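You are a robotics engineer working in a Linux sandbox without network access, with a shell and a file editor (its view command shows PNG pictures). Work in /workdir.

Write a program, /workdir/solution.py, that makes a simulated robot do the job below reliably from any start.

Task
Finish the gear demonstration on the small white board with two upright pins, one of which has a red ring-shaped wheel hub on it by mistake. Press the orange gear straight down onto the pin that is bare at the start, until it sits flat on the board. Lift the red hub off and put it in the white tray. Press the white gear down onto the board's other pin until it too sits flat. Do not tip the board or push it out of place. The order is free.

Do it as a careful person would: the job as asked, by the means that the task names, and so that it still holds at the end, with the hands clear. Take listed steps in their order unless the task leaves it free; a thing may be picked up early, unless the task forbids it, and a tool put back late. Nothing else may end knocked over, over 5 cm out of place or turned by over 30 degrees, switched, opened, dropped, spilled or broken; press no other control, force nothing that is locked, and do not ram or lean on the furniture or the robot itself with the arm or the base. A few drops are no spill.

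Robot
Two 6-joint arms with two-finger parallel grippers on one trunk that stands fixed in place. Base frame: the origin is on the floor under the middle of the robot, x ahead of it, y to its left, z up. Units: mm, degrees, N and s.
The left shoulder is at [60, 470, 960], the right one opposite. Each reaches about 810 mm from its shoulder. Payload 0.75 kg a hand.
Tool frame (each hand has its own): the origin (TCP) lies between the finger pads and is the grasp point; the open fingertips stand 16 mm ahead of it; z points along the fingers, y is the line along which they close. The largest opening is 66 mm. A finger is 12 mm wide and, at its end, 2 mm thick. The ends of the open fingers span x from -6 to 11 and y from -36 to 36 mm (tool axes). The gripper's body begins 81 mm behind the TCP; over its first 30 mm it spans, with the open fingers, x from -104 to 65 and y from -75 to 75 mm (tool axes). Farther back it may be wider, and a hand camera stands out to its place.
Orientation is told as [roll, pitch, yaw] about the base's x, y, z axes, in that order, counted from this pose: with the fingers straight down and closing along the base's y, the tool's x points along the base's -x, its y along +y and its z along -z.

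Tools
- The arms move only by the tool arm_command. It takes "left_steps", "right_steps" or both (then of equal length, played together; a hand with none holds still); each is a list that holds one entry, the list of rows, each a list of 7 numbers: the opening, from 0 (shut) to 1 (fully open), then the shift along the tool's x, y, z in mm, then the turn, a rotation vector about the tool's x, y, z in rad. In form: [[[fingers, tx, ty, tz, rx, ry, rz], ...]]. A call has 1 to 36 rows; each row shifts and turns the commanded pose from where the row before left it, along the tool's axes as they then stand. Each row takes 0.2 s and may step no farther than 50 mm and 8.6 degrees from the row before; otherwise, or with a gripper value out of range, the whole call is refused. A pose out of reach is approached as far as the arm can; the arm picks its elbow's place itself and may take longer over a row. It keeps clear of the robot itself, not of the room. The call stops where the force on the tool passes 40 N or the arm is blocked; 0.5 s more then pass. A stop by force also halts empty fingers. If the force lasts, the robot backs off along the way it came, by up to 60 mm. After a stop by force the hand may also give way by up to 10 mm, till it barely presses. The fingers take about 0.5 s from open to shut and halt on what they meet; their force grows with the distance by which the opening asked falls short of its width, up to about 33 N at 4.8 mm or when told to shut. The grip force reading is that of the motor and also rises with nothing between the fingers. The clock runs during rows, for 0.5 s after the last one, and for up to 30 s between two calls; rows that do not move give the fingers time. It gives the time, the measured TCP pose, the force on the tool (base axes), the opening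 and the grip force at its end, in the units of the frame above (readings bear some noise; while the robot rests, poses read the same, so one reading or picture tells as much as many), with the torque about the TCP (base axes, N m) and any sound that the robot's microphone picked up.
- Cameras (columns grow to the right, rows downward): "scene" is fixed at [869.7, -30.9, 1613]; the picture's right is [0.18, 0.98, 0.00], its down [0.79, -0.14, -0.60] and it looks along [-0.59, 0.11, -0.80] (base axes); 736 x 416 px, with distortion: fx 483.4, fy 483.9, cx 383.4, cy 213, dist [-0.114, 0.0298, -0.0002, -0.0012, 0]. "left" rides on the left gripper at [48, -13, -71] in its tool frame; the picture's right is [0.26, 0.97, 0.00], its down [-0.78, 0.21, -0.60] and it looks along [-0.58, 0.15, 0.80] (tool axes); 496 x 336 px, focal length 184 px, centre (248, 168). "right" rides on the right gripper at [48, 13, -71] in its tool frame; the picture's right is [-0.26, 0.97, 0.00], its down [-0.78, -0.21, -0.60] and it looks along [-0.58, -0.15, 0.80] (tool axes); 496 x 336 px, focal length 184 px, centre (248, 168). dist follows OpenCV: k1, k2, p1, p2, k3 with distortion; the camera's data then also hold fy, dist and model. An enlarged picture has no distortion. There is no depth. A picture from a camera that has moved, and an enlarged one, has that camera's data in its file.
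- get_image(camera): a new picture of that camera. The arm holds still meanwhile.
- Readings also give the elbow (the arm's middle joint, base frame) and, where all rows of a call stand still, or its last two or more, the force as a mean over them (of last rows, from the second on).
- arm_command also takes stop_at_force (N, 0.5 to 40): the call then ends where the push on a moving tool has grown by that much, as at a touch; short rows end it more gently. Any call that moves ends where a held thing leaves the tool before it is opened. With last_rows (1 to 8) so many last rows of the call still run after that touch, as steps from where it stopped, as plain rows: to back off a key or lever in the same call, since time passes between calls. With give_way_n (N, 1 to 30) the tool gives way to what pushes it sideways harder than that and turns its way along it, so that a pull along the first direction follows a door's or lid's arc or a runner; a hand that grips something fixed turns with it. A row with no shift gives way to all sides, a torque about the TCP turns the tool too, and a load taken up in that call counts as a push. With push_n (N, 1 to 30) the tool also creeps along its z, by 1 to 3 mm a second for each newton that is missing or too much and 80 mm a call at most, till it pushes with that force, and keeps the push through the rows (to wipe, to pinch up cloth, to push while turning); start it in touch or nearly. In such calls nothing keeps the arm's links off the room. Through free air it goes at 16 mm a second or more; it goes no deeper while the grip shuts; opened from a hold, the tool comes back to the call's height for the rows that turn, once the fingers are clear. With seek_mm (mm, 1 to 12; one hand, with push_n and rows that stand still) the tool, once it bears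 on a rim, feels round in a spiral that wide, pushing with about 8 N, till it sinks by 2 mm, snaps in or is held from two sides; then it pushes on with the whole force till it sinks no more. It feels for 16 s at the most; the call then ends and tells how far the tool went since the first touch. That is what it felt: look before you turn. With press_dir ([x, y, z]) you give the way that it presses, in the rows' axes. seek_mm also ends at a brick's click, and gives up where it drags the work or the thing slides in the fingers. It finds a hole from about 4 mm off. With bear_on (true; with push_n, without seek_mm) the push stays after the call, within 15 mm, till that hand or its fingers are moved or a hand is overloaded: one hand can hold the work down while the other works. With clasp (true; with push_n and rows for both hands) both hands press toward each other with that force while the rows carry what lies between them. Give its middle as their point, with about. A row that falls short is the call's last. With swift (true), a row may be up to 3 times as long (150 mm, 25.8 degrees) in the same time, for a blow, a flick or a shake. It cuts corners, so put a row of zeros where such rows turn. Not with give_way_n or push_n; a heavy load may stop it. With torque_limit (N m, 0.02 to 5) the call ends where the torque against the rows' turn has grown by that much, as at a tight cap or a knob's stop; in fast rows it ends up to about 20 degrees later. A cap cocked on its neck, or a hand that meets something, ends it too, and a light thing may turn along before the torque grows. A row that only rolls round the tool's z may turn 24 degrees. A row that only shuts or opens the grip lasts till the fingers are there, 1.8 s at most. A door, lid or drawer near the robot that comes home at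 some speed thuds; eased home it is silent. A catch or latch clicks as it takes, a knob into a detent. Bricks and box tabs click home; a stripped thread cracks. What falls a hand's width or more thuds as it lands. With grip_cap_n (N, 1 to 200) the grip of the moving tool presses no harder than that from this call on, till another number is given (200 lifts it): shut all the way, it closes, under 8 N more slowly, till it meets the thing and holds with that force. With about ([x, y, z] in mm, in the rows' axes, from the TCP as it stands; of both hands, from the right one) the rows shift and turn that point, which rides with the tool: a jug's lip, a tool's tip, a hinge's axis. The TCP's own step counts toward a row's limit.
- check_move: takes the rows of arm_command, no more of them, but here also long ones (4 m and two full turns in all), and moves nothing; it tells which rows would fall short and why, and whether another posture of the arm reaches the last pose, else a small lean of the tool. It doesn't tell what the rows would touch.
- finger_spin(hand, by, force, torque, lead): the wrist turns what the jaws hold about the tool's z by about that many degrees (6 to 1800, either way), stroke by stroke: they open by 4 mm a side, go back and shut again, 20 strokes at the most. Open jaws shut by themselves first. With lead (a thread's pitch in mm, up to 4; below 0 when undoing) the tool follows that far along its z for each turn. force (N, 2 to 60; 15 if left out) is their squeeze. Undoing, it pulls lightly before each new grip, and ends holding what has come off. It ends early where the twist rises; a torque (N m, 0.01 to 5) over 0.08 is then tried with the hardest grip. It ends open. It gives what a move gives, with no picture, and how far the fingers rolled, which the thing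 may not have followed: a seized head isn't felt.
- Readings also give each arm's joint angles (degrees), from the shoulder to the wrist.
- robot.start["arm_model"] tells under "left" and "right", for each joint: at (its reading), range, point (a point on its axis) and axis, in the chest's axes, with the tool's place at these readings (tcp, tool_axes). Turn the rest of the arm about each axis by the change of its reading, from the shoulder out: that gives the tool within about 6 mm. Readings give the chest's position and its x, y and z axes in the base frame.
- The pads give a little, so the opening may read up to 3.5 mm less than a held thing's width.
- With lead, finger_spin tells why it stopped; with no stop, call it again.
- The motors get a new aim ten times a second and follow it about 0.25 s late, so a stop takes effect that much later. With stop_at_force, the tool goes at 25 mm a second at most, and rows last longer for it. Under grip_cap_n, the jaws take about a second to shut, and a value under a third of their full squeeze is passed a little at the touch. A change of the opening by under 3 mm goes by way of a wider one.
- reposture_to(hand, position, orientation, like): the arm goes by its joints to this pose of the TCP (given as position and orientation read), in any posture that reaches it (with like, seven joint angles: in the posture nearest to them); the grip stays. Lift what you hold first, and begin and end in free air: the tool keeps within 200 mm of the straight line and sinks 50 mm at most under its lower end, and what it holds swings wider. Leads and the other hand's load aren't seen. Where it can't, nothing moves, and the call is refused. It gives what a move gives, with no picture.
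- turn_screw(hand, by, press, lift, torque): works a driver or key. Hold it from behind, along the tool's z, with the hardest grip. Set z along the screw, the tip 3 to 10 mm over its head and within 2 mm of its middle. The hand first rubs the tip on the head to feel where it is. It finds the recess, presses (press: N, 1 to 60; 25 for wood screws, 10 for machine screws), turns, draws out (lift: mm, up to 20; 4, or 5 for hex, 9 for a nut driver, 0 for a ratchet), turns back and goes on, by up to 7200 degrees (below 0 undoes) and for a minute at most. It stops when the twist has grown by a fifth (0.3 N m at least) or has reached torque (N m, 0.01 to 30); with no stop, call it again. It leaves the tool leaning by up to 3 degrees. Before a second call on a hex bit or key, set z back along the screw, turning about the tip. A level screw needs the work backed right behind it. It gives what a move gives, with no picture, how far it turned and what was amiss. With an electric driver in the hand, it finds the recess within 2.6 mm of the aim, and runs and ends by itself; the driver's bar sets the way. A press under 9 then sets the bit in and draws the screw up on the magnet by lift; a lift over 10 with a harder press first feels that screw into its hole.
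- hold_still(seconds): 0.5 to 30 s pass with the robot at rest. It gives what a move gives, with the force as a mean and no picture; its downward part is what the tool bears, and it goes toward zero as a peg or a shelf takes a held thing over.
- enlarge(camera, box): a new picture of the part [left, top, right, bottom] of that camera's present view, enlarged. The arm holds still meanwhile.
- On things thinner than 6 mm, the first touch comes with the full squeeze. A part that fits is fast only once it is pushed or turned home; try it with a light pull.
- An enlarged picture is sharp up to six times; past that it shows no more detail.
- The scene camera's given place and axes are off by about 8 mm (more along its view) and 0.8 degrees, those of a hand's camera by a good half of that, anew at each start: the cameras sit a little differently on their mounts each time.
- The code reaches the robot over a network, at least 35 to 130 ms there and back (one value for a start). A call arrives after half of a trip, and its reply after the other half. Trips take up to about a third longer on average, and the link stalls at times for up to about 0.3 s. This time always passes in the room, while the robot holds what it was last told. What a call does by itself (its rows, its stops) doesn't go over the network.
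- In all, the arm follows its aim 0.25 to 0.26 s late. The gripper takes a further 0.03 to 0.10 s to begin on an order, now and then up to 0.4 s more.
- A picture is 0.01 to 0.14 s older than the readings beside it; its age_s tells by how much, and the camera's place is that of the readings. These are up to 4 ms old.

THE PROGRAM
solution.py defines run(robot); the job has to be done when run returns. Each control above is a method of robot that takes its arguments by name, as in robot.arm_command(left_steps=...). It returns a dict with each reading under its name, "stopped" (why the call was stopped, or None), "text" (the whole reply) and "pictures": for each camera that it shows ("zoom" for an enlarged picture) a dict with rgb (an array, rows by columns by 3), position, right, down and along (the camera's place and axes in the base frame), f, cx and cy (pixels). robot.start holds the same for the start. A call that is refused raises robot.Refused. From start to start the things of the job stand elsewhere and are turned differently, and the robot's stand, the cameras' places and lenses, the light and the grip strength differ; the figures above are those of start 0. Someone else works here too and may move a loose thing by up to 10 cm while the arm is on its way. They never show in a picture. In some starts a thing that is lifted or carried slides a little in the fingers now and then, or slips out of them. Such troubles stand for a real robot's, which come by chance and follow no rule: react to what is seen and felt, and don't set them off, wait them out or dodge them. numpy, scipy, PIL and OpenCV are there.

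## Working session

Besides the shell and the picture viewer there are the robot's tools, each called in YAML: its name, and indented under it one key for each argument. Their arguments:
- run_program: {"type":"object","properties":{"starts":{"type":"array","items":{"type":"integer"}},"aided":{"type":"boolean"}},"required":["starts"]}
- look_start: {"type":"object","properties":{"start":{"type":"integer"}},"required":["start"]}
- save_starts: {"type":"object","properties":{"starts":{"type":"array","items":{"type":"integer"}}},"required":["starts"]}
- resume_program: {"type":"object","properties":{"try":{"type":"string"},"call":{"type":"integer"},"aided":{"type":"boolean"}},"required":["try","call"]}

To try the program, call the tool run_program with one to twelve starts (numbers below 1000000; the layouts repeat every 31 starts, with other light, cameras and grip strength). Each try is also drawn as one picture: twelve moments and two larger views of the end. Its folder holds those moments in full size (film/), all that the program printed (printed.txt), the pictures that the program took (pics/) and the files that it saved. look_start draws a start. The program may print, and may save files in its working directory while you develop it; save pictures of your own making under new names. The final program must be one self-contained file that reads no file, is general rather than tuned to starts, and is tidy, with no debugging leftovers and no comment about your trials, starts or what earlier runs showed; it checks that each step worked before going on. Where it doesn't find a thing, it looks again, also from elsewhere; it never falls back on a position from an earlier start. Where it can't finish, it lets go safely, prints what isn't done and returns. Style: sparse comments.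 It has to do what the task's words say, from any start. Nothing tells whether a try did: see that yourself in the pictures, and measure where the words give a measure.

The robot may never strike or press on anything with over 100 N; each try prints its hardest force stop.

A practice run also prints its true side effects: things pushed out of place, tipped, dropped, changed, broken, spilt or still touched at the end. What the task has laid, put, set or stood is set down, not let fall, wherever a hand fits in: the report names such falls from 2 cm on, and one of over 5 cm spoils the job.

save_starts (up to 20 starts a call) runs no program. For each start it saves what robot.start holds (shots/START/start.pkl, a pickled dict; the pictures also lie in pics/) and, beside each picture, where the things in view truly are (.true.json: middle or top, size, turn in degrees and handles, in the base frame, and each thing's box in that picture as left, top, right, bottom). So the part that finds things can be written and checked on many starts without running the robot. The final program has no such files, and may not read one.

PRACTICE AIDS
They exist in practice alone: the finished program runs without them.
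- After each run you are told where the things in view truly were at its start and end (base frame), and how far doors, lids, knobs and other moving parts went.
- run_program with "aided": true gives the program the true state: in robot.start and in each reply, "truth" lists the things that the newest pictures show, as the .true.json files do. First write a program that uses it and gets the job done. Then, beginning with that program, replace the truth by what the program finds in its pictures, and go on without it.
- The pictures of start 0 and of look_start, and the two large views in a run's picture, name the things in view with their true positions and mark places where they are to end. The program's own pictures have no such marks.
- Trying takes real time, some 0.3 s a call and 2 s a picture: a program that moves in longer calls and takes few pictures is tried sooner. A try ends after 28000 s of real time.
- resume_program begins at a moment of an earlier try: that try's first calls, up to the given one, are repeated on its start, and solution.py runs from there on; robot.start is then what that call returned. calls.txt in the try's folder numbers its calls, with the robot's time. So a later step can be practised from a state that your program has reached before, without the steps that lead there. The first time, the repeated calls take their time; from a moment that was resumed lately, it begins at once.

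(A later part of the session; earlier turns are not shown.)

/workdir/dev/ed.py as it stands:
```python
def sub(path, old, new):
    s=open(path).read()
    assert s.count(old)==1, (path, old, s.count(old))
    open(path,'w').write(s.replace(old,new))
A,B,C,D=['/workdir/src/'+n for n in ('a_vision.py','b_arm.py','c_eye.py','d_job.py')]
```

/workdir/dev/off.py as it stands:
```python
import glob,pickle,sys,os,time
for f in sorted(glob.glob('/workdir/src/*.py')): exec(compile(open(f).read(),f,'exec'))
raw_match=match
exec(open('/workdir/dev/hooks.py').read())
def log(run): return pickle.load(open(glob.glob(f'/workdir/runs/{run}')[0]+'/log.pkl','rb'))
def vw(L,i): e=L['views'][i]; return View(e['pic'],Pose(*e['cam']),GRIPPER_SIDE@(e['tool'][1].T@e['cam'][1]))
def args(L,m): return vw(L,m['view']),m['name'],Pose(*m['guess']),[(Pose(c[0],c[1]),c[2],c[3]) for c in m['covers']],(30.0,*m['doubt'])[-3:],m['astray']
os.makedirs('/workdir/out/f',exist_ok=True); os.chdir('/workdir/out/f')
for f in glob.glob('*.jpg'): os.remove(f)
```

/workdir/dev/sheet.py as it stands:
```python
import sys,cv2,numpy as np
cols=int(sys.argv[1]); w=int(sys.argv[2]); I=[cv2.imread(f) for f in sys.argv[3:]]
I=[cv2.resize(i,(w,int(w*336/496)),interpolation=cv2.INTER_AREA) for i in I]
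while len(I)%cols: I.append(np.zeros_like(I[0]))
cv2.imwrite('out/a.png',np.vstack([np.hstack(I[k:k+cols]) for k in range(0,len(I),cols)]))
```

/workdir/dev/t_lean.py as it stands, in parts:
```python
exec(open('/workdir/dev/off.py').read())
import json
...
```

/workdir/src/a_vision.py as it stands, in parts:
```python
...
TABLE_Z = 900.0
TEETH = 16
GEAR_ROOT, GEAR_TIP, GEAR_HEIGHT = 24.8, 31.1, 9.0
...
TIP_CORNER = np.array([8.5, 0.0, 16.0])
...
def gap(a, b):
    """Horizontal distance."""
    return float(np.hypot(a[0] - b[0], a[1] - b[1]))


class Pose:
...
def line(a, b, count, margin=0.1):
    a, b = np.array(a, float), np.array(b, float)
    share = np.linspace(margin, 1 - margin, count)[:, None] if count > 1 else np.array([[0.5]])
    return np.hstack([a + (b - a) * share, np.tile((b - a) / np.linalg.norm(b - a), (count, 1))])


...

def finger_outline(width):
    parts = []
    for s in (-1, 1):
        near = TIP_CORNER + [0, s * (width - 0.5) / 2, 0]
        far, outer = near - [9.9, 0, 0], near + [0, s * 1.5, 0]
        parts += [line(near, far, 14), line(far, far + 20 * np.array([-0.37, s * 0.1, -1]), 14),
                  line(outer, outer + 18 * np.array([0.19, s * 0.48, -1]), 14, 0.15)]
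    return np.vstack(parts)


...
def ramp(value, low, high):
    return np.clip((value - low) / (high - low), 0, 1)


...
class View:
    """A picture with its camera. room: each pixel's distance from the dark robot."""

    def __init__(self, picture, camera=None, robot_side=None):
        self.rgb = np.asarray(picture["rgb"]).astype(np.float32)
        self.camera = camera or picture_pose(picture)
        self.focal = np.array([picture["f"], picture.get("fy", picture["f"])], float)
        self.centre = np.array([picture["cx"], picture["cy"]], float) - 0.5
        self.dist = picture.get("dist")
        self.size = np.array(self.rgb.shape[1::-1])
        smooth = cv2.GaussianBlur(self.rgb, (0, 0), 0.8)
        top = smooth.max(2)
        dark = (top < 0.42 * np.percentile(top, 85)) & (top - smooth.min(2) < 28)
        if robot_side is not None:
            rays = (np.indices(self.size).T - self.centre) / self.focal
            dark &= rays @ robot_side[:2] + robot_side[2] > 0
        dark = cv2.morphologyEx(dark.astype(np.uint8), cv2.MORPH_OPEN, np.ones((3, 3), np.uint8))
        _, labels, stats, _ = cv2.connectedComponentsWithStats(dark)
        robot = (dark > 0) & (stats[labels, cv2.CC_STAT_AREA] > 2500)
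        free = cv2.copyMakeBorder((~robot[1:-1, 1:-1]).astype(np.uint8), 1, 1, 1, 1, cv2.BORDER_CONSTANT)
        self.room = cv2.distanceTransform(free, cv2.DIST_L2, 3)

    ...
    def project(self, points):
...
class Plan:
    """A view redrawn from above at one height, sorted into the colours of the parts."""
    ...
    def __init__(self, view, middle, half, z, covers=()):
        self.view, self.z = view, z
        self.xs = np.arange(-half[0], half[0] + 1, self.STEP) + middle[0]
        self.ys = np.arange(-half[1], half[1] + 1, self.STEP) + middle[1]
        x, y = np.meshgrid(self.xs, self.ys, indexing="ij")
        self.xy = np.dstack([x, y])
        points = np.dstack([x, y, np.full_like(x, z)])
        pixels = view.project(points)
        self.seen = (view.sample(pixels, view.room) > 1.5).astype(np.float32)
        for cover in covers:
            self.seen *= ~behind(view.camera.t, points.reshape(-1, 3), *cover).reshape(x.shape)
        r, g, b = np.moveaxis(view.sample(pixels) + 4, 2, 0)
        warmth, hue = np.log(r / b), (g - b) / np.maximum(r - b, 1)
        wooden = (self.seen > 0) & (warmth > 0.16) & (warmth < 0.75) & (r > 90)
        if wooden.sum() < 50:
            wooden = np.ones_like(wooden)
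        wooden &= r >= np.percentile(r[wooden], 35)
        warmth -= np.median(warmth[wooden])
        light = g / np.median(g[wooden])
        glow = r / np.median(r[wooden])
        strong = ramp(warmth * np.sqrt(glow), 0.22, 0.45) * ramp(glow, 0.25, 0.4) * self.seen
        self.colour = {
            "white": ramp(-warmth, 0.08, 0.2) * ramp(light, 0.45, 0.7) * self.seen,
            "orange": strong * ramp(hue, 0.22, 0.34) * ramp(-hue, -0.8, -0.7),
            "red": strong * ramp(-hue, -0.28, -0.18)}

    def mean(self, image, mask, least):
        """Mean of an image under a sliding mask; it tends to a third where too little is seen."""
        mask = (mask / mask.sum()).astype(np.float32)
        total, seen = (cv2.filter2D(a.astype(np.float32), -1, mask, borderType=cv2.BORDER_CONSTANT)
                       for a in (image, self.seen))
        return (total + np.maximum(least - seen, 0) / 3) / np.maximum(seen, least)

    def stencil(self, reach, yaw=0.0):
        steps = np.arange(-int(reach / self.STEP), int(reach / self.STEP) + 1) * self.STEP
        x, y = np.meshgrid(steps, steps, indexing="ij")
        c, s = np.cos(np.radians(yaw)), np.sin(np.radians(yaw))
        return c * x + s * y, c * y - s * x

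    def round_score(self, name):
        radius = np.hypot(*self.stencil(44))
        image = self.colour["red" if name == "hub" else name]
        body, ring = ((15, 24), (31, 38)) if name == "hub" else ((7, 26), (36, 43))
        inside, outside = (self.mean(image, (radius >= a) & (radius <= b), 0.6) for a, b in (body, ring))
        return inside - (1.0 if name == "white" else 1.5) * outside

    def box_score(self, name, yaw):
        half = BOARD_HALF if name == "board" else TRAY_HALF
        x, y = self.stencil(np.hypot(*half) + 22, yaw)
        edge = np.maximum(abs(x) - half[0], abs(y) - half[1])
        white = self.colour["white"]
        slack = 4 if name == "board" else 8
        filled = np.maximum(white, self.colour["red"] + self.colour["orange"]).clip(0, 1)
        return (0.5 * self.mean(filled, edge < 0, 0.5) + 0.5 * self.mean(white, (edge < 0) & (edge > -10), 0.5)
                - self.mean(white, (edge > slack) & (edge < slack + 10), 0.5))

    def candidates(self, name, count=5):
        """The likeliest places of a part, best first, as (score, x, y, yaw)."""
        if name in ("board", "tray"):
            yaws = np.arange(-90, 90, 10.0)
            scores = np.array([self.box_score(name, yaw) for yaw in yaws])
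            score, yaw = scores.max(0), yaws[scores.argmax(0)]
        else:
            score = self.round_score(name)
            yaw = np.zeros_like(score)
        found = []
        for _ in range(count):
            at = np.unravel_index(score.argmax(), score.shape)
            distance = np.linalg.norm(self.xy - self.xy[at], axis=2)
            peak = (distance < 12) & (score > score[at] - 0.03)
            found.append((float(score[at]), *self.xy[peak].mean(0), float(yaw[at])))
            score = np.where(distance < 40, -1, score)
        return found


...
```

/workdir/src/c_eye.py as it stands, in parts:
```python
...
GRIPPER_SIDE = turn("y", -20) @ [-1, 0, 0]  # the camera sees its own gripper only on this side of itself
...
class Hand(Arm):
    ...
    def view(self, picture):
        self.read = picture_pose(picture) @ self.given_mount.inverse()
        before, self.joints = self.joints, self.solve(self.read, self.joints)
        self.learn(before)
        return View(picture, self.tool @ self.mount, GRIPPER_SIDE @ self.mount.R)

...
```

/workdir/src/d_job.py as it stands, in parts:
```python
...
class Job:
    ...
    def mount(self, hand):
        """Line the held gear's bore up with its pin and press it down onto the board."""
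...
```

```bash
cd /workdir && awk '$1>31 && $1<82' runs/020_start113/trace.txt | cut -c1-185; awk '$1>158 && $1<212' runs/020_start113/trace.txt | grep -v "TRUE gear (" | cut -c1-185 | head -50
```

```text
  31.7      r n5 tool [391.3  33.6 958.4] cmd-read [ 2.1  5.6 16.4] F [ -8.3 -13.9  -3.3] w 0.1
  31.7 !! DROP orange 40
  31.7 !! FAIL in thread dropped
  31.7 !! FAIL in mount dropped
  31.7 LET_GO right
  33.5      r n4 tool [391.4  33.5 958.5] cmd-read [ 2.   5.7 16.3] F [ -8.  -14.6  -4.2] w 65.6
  34.5      r n2 tool [391.4  33.4 958.8] cmd-read [ 1.9  5.5 19.4] F [ -5.9 -10.2  -1.7] w 65.6 move err [ 0.   -0.1  -0.38] [-0.1  0.1  0. ]
  36.3      r n5 tool [ 372.7   17.8 1058.7] cmd-read [-2.9 -2.2 35.5] F [-2.3 -4.7 -9.3] w 65.6 move err [-0.32  0.93  5.23] [ 0.5 -0.3 -0.1]
  39.4      r n12 tool [ 322.2 -400.7 1091.1] cmd-read [-3.6 -0.3  6.7] F [12.   4.   6.1] w 65.6 move err [ 1.5  -0.68  1.13] [-0.5 -0.1 -0.1]
  39.4 LOCATE left orange
  39.4 SEARCH left orange
  42.9      l n14 tool [390.2  45.8 975.8] cmd-read [ 1.1 -5.  12.5] F [-14.6  19.1  -7. ] w 66.0 move err [ 0.41  3.73 -2.09] [ 0.1  0.5 -0.1]
  42.9 calibrate left True [-7.49  1.88  2.27]
  42.9   #6 orange q 0.29 s 0.22 [402.06  27.61 898.27] yaw -20.3 tilt 8.46 d [ 7.6 -8.4 -1.7] 5.9s
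  42.9   spot orange True [402.87  28.2  900.  ] yaw 0.0 tilt 0.00 [0.96 0.32 0.31 0.26 0.08]
  49.5      l n2 tool [398.   35.9 975.8] cmd-read [ 2.7 -3.4 13.7] F [-16.   21.4  -7.9] w 66.0 move err [-0.17  1.65 -2.09] [ 0.3  0.4 -0. ]
  49.5   #7 orange q 0.92 s 0.11 [403.42  27.8  901.79] yaw 1.4 tilt 18.19 d [ 0.5 -0.4  1.8] 6.3s
  49.5 PICK left orange 25
  58.7      l n12 tool [399.2   9.1 932. ] cmd-read [ 0.2 -3.4 11.9] F [ 1.9 -2.7  5.9] w 62.4 settle err [ 0.88  1.24 -4.04] [0.1 0.1 0.2]
  58.7   #8 orange q 0.88 s 0.11 [400.76  14.04 894.75] yaw -1.9 tilt 2.65 d [ 1.2  8.6 -5.3] 0.4s
  62.0      l n10 tool [400.9  17.1 932.1] cmd-read [ 0.7 -4.   9.5] F [ 4.5 -4.9  6.8] w 62.4 settle err [0.49 1.14 1.22] [-0.2 -0.2  0. ]
  62.0   #9 orange q 0.93 s 0.12 [399.64  14.62 896.57] yaw -1.3 tilt 2.94 d [-1.1  0.6  1.8] 0.1s
  64.0      l n5 tool [399.3  16.  919.1] cmd-read [ 2.3 -2.9  9.2] F [ 4.1 -5.   5.8] w 62.4
  64.0        TRUE gear (397.0, 19.0, 911.0, -114.0, 9)
  65.8      l n5 tool [399.3  16.  918.6] cmd-read [ 2.3 -2.9  9.7] F [-4.6  8.4  2.5] w 48.1
  65.8        TRUE gear (395.0, 18.0, 955.0, -115.0, 8)
  65.8        TRUE gear (405.0, 216.0, 904.0, 152.0, 0)
  67.8      l n7 tool [398.5  14.5 962.4] cmd-read [ 1.8 -1.3 39.2] F [-1.3  2.9 -9.8] w 48.1 move err [-0.8  -1.5   0.87] [-0.   0.3 -0.4]
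  67.8        TRUE gear (396.0, 18.0, 955.0, -115.0, 8)
  67.8   #10 orange q 0.87 s 0.12 [397.21  13.48 940.56] yaw -0.9 tilt 5.65 d [-0.6  0.3  0.7] 0.1s
  67.8 MOUNT left
  67.8 THREAD left 20.000000000000025
  67.8        TRUE gear (384.0, 80.0, 951.0, -96.0, 14)
  67.8        TRUE gear (405.0, 216.0, 904.0, 152.0, 0)
  69.8      l n5 tool [389.7  76.  960.8] cmd-read [ 2.4  0.8 28.3] F [ 13.  -20.1   1.8] w 48.1 move err [ 0.44  1.05 -0.04] [-0.1  0.1  0.2]
  69.8   #11 orange q 0.75 s 0.15 [389.85  76.67 938.72] yaw 18.1 tilt 0.36 d [ 0.1 -0.   0.1] 1.4s
  69.8   #12 board q 0.35 s 0.28 [425.22  53.12 900.96] yaw -4.5 tilt 1.94 d [  5.3 -21.7   1. ] 2.2s
  69.8   OVER board False load-goal [-0.12  0.81 30.72] tilt 0.36 held [ 7.73 -0.07 20.39] rise -7.4 [ 13.24 -12.27  -2.2 ]
  69.8 LOCATE left board
  69.8 SEARCH left board
  69.8        TRUE gear (414.0, 80.0, 956.0, -99.0, 12)
  74.6      l n3 tool [419.3  77.  964.6] cmd-read [ 5.  -2.8 14.4] F [-13.9  16.9  -5.5] w 48.1 move err [ 0.51  0.96 -0.18] [ 0.3 -0.1  0.2]
  74.6        TRUE gear (415.0, 81.0, 956.0, -99.0, 12)
  74.6        TRUE gear (405.0, 216.0, 904.0, 152.0, 0)
  74.6   #13 board q 0.74 s 0.29 [425.66  54.03 903.4 ] yaw -6.9 tilt 1.31 d [  5.7 -20.8   3.4] 3.0s
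  74.6 THREAD left 20.000000000000053
  74.6        TRUE gear (391.0, 62.0, 955.0, -101.0, 12)
  78.7      l n3 tool [395.9  58.  960.9] cmd-read [ 0.8 -1.4 30.6] F [ 14.8 -22.6   3.7] w 48.1 move err [1.3  0.01 0.14] [-0.3 -0.1  0.2]
  78.7   #14 orange q 0.75 s 0.13 [395.78  58.44 938.99] yaw 13.2 tilt 0.37 d [-0.1  0.1 -0.1] 1.6s
  78.7   #15 board q 0.64 s 0.18 [425.84  51.09 895.68] yaw -6.6 tilt 1.65 d [ 0.8 -4.2 -4.3] 2.7s
  78.7   OVER board False load-goal [ 0.53 -0.4  30.99] tilt 0.37 held [ 7.88 -0.15 20.41] rise -10.3 [ 12.85 -11.04  -1.95]
  78.7 LOCATE left board
  78.7 SEARCH left board
  78.7        TRUE gear (420.0, 60.0, 960.0, -100.0, 11)
  78.7        TRUE gear (405.0, 216.0, 904.0, 152.0, 0)
 159.2      l n4 tool [417.9  75.8 966. ] cmd-read [ 1.5 -1.2 30.4] F [ 16.2 -21.3   3.9] w 48.0 move err [0.43 0.16 1.23] [ 0.  -0.2  0.4]
 159.2   #31 board q 0.79 s 0.30 [422.74  53.86 905.29] yaw -6.7 tilt 1.72 d [  4.2 -20.6   5.3] 3.0s
 159.2 THREAD left 60.00000000000022
 164.7      l n8 tool [395.2  58.9 960. ] cmd-read [ 1.2 -3.8 14.3] F [-12.2  21.2  -6.3] w 48.0 move err [ 1.43  1.09 -0.88] [-0.2  0.3 -0.2]
 164.7   #32 orange q 0.72 s 0.18 [394.83  59.42 938.36] yaw 53.0 tilt 0.64 d [ 0.1 -0.2  0.1] 1.8s
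 164.7   #33 board q 0.91 s 0.10 [437.21  54.22 897.11] yaw -5.2 tilt 14.06 d [13.6 -1.3 -2.9] 2.6s
 164.7   OVER board True load-goal [-4.69 -6.8  39.69] tilt 13.44 held [ 7.73 -0.19 20.41] rise -1.5 [5.05 0.54 2.19]
 170.8      l n4 tool [397.1  67.9 961.9] cmd-read [ 1.7 -1.6 29.3] F [ 12.7 -20.9   2.6] w 48.0 move err [ 0.31 -0.63  1.08] [ 0.  -0.1 -0.1]
 170.8   #34 orange q 0.70 s 0.17 [397.25  69.2  940.12] yaw 53.8 tilt 0.18 d [-0.   0.  -0.1] 1.7s
 170.8   #35 board q 0.94 s 0.09 [427.72  66.33 900.37] yaw -7.7 tilt 0.95 d [ 1.1 -0.2  0.4] 0.6s
 170.8   OVER board True load-goal [ 0.09 -1.25 32.25] tilt 0.77 held [ 7.76 -0.18 20.45] rise -1.4 [5.02 1.49 2.3 ]
 175.9      l n10 tool [397.2  68.6 952.4] cmd-read [ 1.1 -2.5  9.9] F [ 3.3 -5.   5.9] w 48.0 settle err [ 0.21 -0.76 -1.45] [-0.2  0.1  0.3]
 175.9   #36 orange q 0.73 s 0.18 [397.25  69.49 930.76] yaw 52.6 tilt 0.09 d [-0.   0.   0.1] 1.7s
 175.9   #37 board q 0.89 s 0.08 [426.67  66.23 900.12] yaw -7.8 tilt 0.17 d [-0.  -0.3  0.1] 0.6s
 175.9   OVER board True load-goal [ 0.36 -0.71 22.59] tilt 0.26 held [ 7.75 -0.16 20.35] rise -1.6 [5.15 1.38 2.24]
 181.2      l n10 tool [396.8  69.5 950.6] cmd-read [ 1.4 -3.1  9.7] F [ 4.4 -6.4  6.2] w 48.0 settle err [-0.29  0.46 -0.33] [0.2 0.  0. ]
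 181.2   #38 orange q 0.74 s 0.18 [396.96  70.34 928.74] yaw 52.1 tilt 0.14 d [ 0.  -0.  -0.1] 2.0s
 181.2   #39 board q 0.87 s 0.08 [426.7   65.92 899.94] yaw -7.8 tilt 0.08 d [-0.1 -0.2 -0.1] 0.8s
 181.2   OVER board True load-goal [-0.1   0.32 20.76] tilt 0.14 held [ 7.73 -0.17 20.43] rise -1.6 [5.14 1.31 2.24]
 185.7      l n5 tool [396.4  67.8 947.1] cmd-read [ 1.9 -1.7  5.4] F [ 4.5 -8.5 11.2] w 48.0
 186.9      l n3 tool [395.7  67.1 956.2] cmd-read [ 2.8 -3.1 32.5] F [ 2.4 -4.9 -5.6] w 48.0 move err [-0.7  -0.7   3.42] [-0.1  0.2 -0.5]
 189.6      l n10 tool [397.   69.  952.3] cmd-read [ 0.5 -2.7  8.2] F [ 1.5 -3.1  5.6] w 48.0 settle err [ 0.66 -0.01  1.33] [ 0.1 -0.1  0.1]
 189.6   #40 orange q 0.75 s 0.18 [396.63  69.76 930.54] yaw 52.3 tilt 0.21 d [0. 0. 0.] 2.0s
 189.6   #41 board q 0.89 s 0.08 [426.61  65.84 899.79] yaw -7.8 tilt 0.12 d [-0.2 -0.1 -0.2] 0.8s
 189.6   OVER board True load-goal [-0.18 -0.15 22.8 ] tilt 0.17 held [ 7.71 -0.16 20.39] rise -1.3 [5.21 1.41 2.22]
 189.6        TRUE wheel hub (449.0, 66.0, 913.0, 0.0, 0)
 189.6        TRUE gear board (421.0, 70.0, 913.0, 0.0, 0)
 194.2      l n5 tool [395.7  68.9 943. ] cmd-read [ 1.3 -2.3  8. ] F [ 2.5 -5.   6.1] w 48.0
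 194.2        TRUE gear board (421.0, 69.0, 913.0, 0.0, 0)
 196.2      l n7 tool [396.4  67.2 929.6] cmd-read [ 1.7 -0.7  6.7] F [ 1.3 -3.5  8.7] w 48.0
 196.2 RELEASE left
 197.0      l n1 tool [396.4  67.4 930.6] cmd-read [ 3.7 -3.2 21.3] F [-8.1 11.8 -5.6] w 48.0
 198.7      l n4 tool [396.9  67.2 931.1] cmd-read [ 3.2 -3.  20.8] F [-0.2  0.  -0.1] w 56.2
 200.3      l n5 tool [398.1  66.8 954.3] cmd-read [ 1.9 -2.4 34.2] F [-1.   2.8 -9.3] w 56.2 move err [ 1.2 -0.4  1.2] [-0.  -0.1  0.1]
 200.3 CHECK left orange
 203.0      l n10 tool [ 415.8   79.4 1033.3] cmd-read [ 1.5 -0.9 12.9] F [-12.6  14.   -7.3] w 65.9 move err [0.86 0.84 1.25] [ 0.3 -0.  -0.4]
 203.0   #42 board q 0.72 s 0.17 [417.31  73.42 895.9 ] yaw -6.1 tilt 2.11 d [-9.2  7.6 -4.1] 4.1s
 203.0   #43 orange q 0.88 s 0.18 [392.44  74.48 907.25] yaw 53.6 tilt 1.72 d [ 0.5  0.8 -0.8] 0.1s
 203.0   in_place orange False [ 0.9 -4.6  0. ] yaw 59.7 tilt 0.00
 203.0 LOCATE left orange
 203.0 SEARCH left orange
 208.8      l n4 tool [389.   75.6 979.9] cmd-read [-2.  -0.1 25.3] F [ 15.2 -19.5   4.6] w 65.9 move err [ 1.17 -0.9   2.01] [-0.5 -0.1  0.3]
 208.8   #44 orange q 0.83 s 0.13 [393.48  68.13 908.2 ] yaw 53.1 tilt 0.34 d [ 0.7 -2.5  0.2] 0.5s
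 208.8 CHECK left orange
 210.8      l n3 tool [ 410.4   84.2 1031.8] cmd-read [ 2.   0.9 11.9] F [-17.4  19.1  -9.5] w 65.9 move err [-0.18 -0.6  -0.25] [ 0.3  0.2 -0.1]
 210.8   #45 board q 0.91 s 0.07 [422.42  67.82 901.26] yaw -6.0 tilt 0.86 d [ 0.3 -4.3  1.3] 0.9s
 210.8   #46 orange q 0.87 s 0.18 [393.71  71.91 907.02] yaw 54.0 tilt 1.33 d [-1.4  6.1 -1. ] 0.4s
 210.8   in_place orange False [-1.04 -3.31  0.  ] yaw 60.0 tilt 0.00
 210.8 PICK left orange 10
```

```bash
cd /workdir && python dev/sheet.py 3 620 runs/020_start112/fit001.jpg runs/020_start113/fit0{07,09,10,11,12,15,16,17,33,42,43}.jpg
```

```text
(no output)
```

View /workdir/out/a.png

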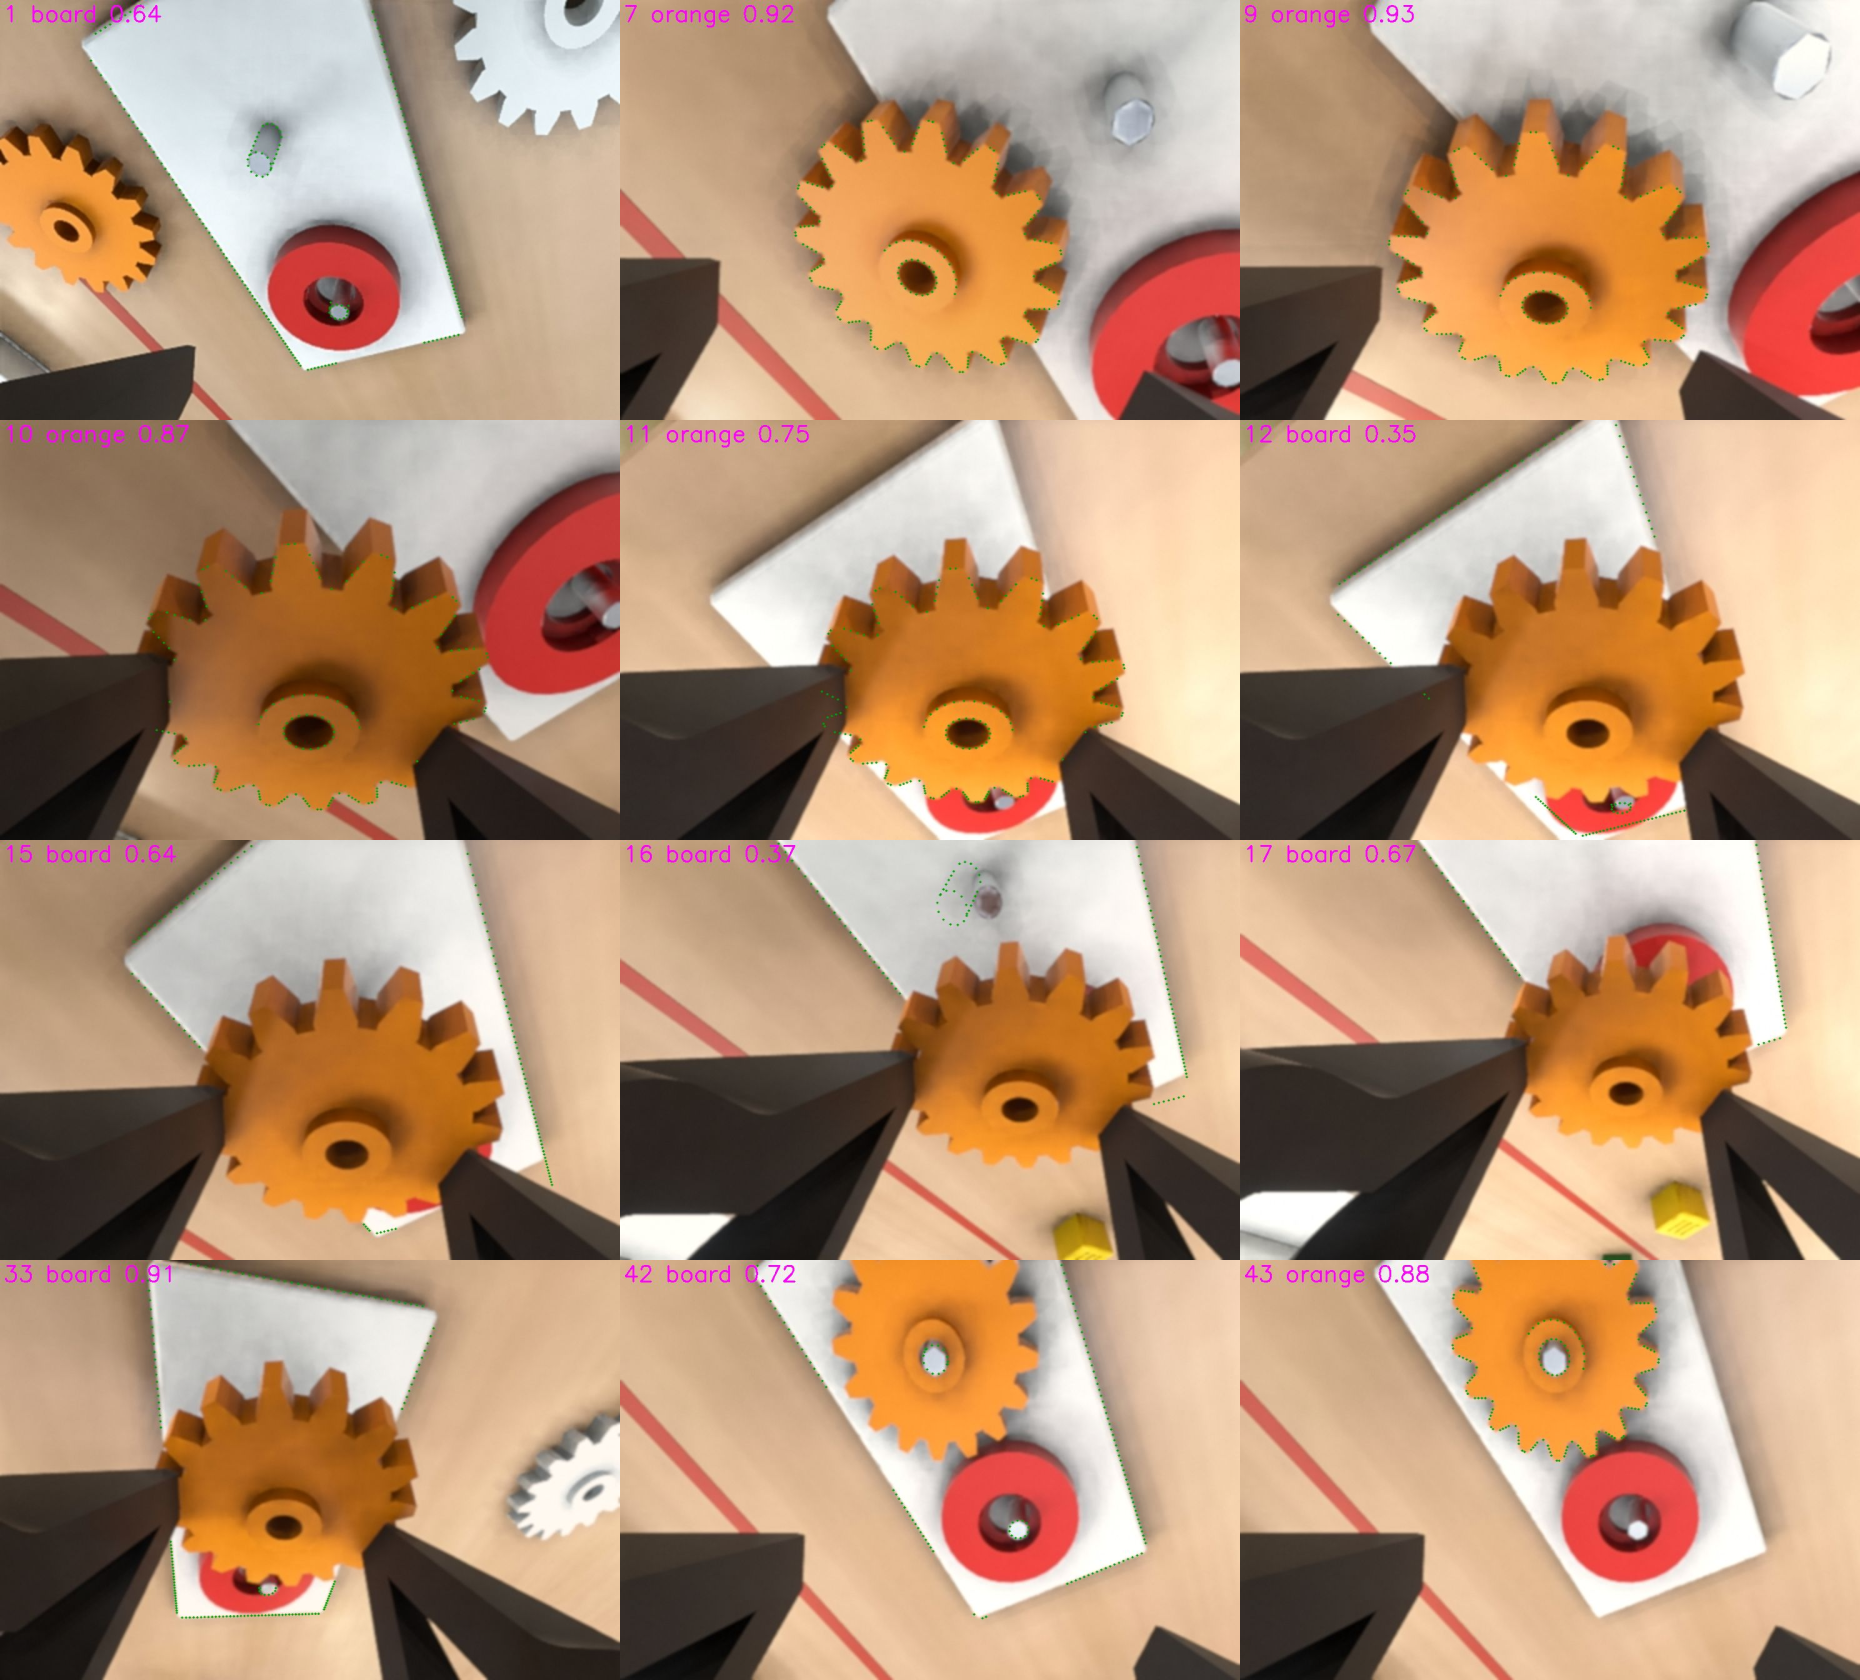

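```bash
cd /workdir && python - <<'EOF'
exec(open('/workdir/dev/ed.py').read())
sub(A,'''def finger_outline(width):
    parts = []
    for s in (-1, 1):
        near = TIP_CORNER + [0, s * (width - 0.5) / 2, 0]
        far, outer = near - [9.9, 0, 0], near + [0, s * 1.5, 0]
        parts += [line(near, far, 14), line(far, far + 20 * np.array([-0.37, s * 0.1, -1]), 14),
                  line(outer, outer + 18 * np.array([0.19, s * 0.48, -1]), 14, 0.15)]
    return np.vstack(parts)
''','''def finger_corners(width, length):
    """For each finger, in the tool's frame: the corners of the wedge that its end makes."""
    for s in (-1, 1):
        near = TIP_CORNER + [0, s * (width - 0.5) / 2, 0]
        far, outer = near - [9.9, 0, 0], near + [0, s * 1.5, 0]
        yield np.array([near, far, outer, far + length * np.array([-0.37, s * 0.1, -1]),
                        outer + length * np.array([0.19, s * 0.48, -1])])


def finger_outline(width):
    return np.vstack([edge for near, far, outer, far_root, outer_root in finger_corners(width, 19)
                      for edge in (line(near, far, 14), line(far, far_root, 14), line(outer, outer_root, 14, 0.15))])
''')
sub(A,"camera=None, robot_side=None):","camera=None, robot_side=None, fingers=()):")
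sub(A,'''        robot = (dark > 0) & (stats[labels, cv2.CC_STAT_AREA] > 2500)
        free = cv2.copyMakeBorder((~robot[1:-1, 1:-1]).astype(np.uint8), 1, 1, 1, 1, cv2.BORDER_CONSTANT)
''','''        free = 1 - dark * (stats[labels, cv2.CC_STAT_AREA] > 2500)
        for finger in fingers:
            cv2.fillConvexPoly(free, cv2.convexHull(self.project(finger).round().astype(np.int32)), 0)
        free[[0, -1]] = free[:, [0, -1]] = 0
''')
sub(C,'''        return View(picture, self.tool @ self.mount, GRIPPER_SIDE @ self.mount.R)''','''        fingers = [self.tool @ finger for finger in finger_corners(self.width, 35)]
        return View(picture, self.tool @ self.mount, GRIPPER_SIDE @ self.mount.R, fingers)''')
sub('dev/off.py',"GRIPPER_SIDE@(e['tool'][1].T@e['cam'][1]))","GRIPPER_SIDE@(e['tool'][1].T@e['cam'][1]),[Pose(*e['tool'])@f for f in finger_corners(e['width'],35)])")

# tooth pattern
sub(A,'''        strong = ramp(''','''        self.shade = np.log(g)
        strong = ramp(''')
sub(A,'''    def box_score(self''','''    def tooth_score(self):
        """Finds the white gear on a white ground as well, by the rhythm of its teeth."""
        x, y = self.stencil(GEAR_TIP + 2)
        radius, phase = np.hypot(x, y), TEETH * np.arctan2(y, x)
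        band = (radius > GEAR_ROOT) & (radius < GEAR_TIP + 1)
        detail = (self.shade - cv2.blur(self.shade, (5, 5))).clip(-0.15, 0.15) * cv2.erode(self.seen, np.ones((5, 5)))
        beat = np.hypot(*(cv2.filter2D(detail, -1, wave(phase) * band / band.sum()) for wave in (np.sin, np.cos)))
        return beat * 30 * self.mean(self.colour["white"], radius < GEAR_ROOT, 0.6)

    def box_score(self''')
sub(A,'''            score = self.round_score(name)
''','''            score = self.tooth_score() if name == "teeth" else self.round_score(name)
''')
EOF
cat > dev/t_teeth.py <<'EOF'
exec(open('/workdir/dev/off.py').read())
for run in sys.argv[1:]:
    G=log(run)
    for m in G['matches']:
        if m['q']<0.7 or (m['name'] not in('white','board')): continue
        e=G['views'][m['view']]
        if e['width']<55 or e['cam'][0][2]<1020: continue
        v=vw(G,m['view']); p=m['fit'][0]
        pl=Plan(v,p,(165,165),TABLE_Z+GEAR_HEIGHT+4)
        c=pl.candidates('teeth',2); print(run[4:],m['n'],m['name'],round(p[2]),'f',round(e['pic']['f']),[(round(a[0],2),round(gap(a[1:3],p))) for a in c])
EOF
python dev/t_teeth.py 020_start111 020_start112 020_start113 018_start100 018_start108 016_start30 2>&1 | cut -c1-120
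```

```text
start111 1 board 896 f 393 [(0.43, 30), (0.38, 34)]
start111 15 board 900 f 393 [(0.37, 38), (0.29, 74)]
start111 34 white 902 f 546 [(1.59, 0), (0.08, 56)]
start111 38 white 908 f 582 [(1.89, 3), (0.36, 56)]
start111 51 board 900 f 409 [(1.69, 30), (0.3, 37)]
start111 52 white 908 f 409 [(1.7, 3), (0.27, 108)]
start112 2 board 900 f 391 [(0.48, 44), (0.46, 95)]
start112 33 board 900 f 386 [(0.47, 94), (0.33, 42)]
start112 52 white 900 f 551 [(1.63, 3), (0.22, 54)]
start112 55 white 908 f 559 [(1.87, 3), (0.44, 54)]
start112 59 white 908 f 551 [(1.92, 3), (0.38, 43)]
start112 72 board 900 f 393 [(1.61, 31), (0.34, 25)]
start112 73 white 908 f 393 [(1.99, 4), (0.31, 37)]
start113 1 board 909 f 432 [(0.33, 31), (0.3, 35)]
start113 42 board 896 f 396 [(0.36, 37), (0.22, 27)]
start113 45 board 901 f 393 [(0.32, 32), (0.17, 38)]
start113 56 board 900 f 391 [(0.32, 42), (0.2, 50)]
start113 59 board 901 f 393 [(0.32, 36), (0.19, 35)]
start113 75 board 900 f 393 [(0.37, 34), (0.22, 56)]
start113 78 board 901 f 393 [(0.39, 35), (0.18, 50)]
start113 87 white 901 f 485 [(1.64, 3), (0.09, 52)]
start113 90 white 900 f 480 [(1.49, 0), (0.43, 54)]
start113 94 white 907 f 471 [(1.18, 3), (0.32, 52)]
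start113 104 board 901 f 394 [(1.72, 30), (0.35, 42)]
start113 105 white 908 f 394 [(1.87, 3), (0.37, 50)]
start100 11 board 897 f 393 [(0.39, 34), (0.26, 34)]
start100 26 white 899 f 512 [(1.58, 3), (0.1, 47)]
start100 40 board 902 f 398 [(2.14, 33), (0.33, 34)]
start100 41 white 908 f 398 [(1.5, 9), (0.3, 51)]
start108 1 board 899 f 393 [(0.41, 30), (0.4, 34)]
start108 11 board 901 f 384 [(0.4, 96), (0.29, 29)]
start108 27 white 900 f 501 [(1.74, 3), (0.14, 50)]
start108 49 board 899 f 393 [(1.65, 30), (0.28, 25)]
start108 50 white 908 f 393 [(2.02, 3), (0.31, 44)]
start30 1 board 901 f 398 [(0.4, 26), (0.31, 32)]
start30 13 board 899 f 405 [(0.28, 44), (0.21, 23)]
start30 28 white 899 f 546 [(1.88, 3), (0.1, 49)]
start30 46 board 900 f 409 [(1.47, 30), (0.26, 24)]
start30 47 white 908 f 409 [(1.41, 0), (0.29, 41)]
```

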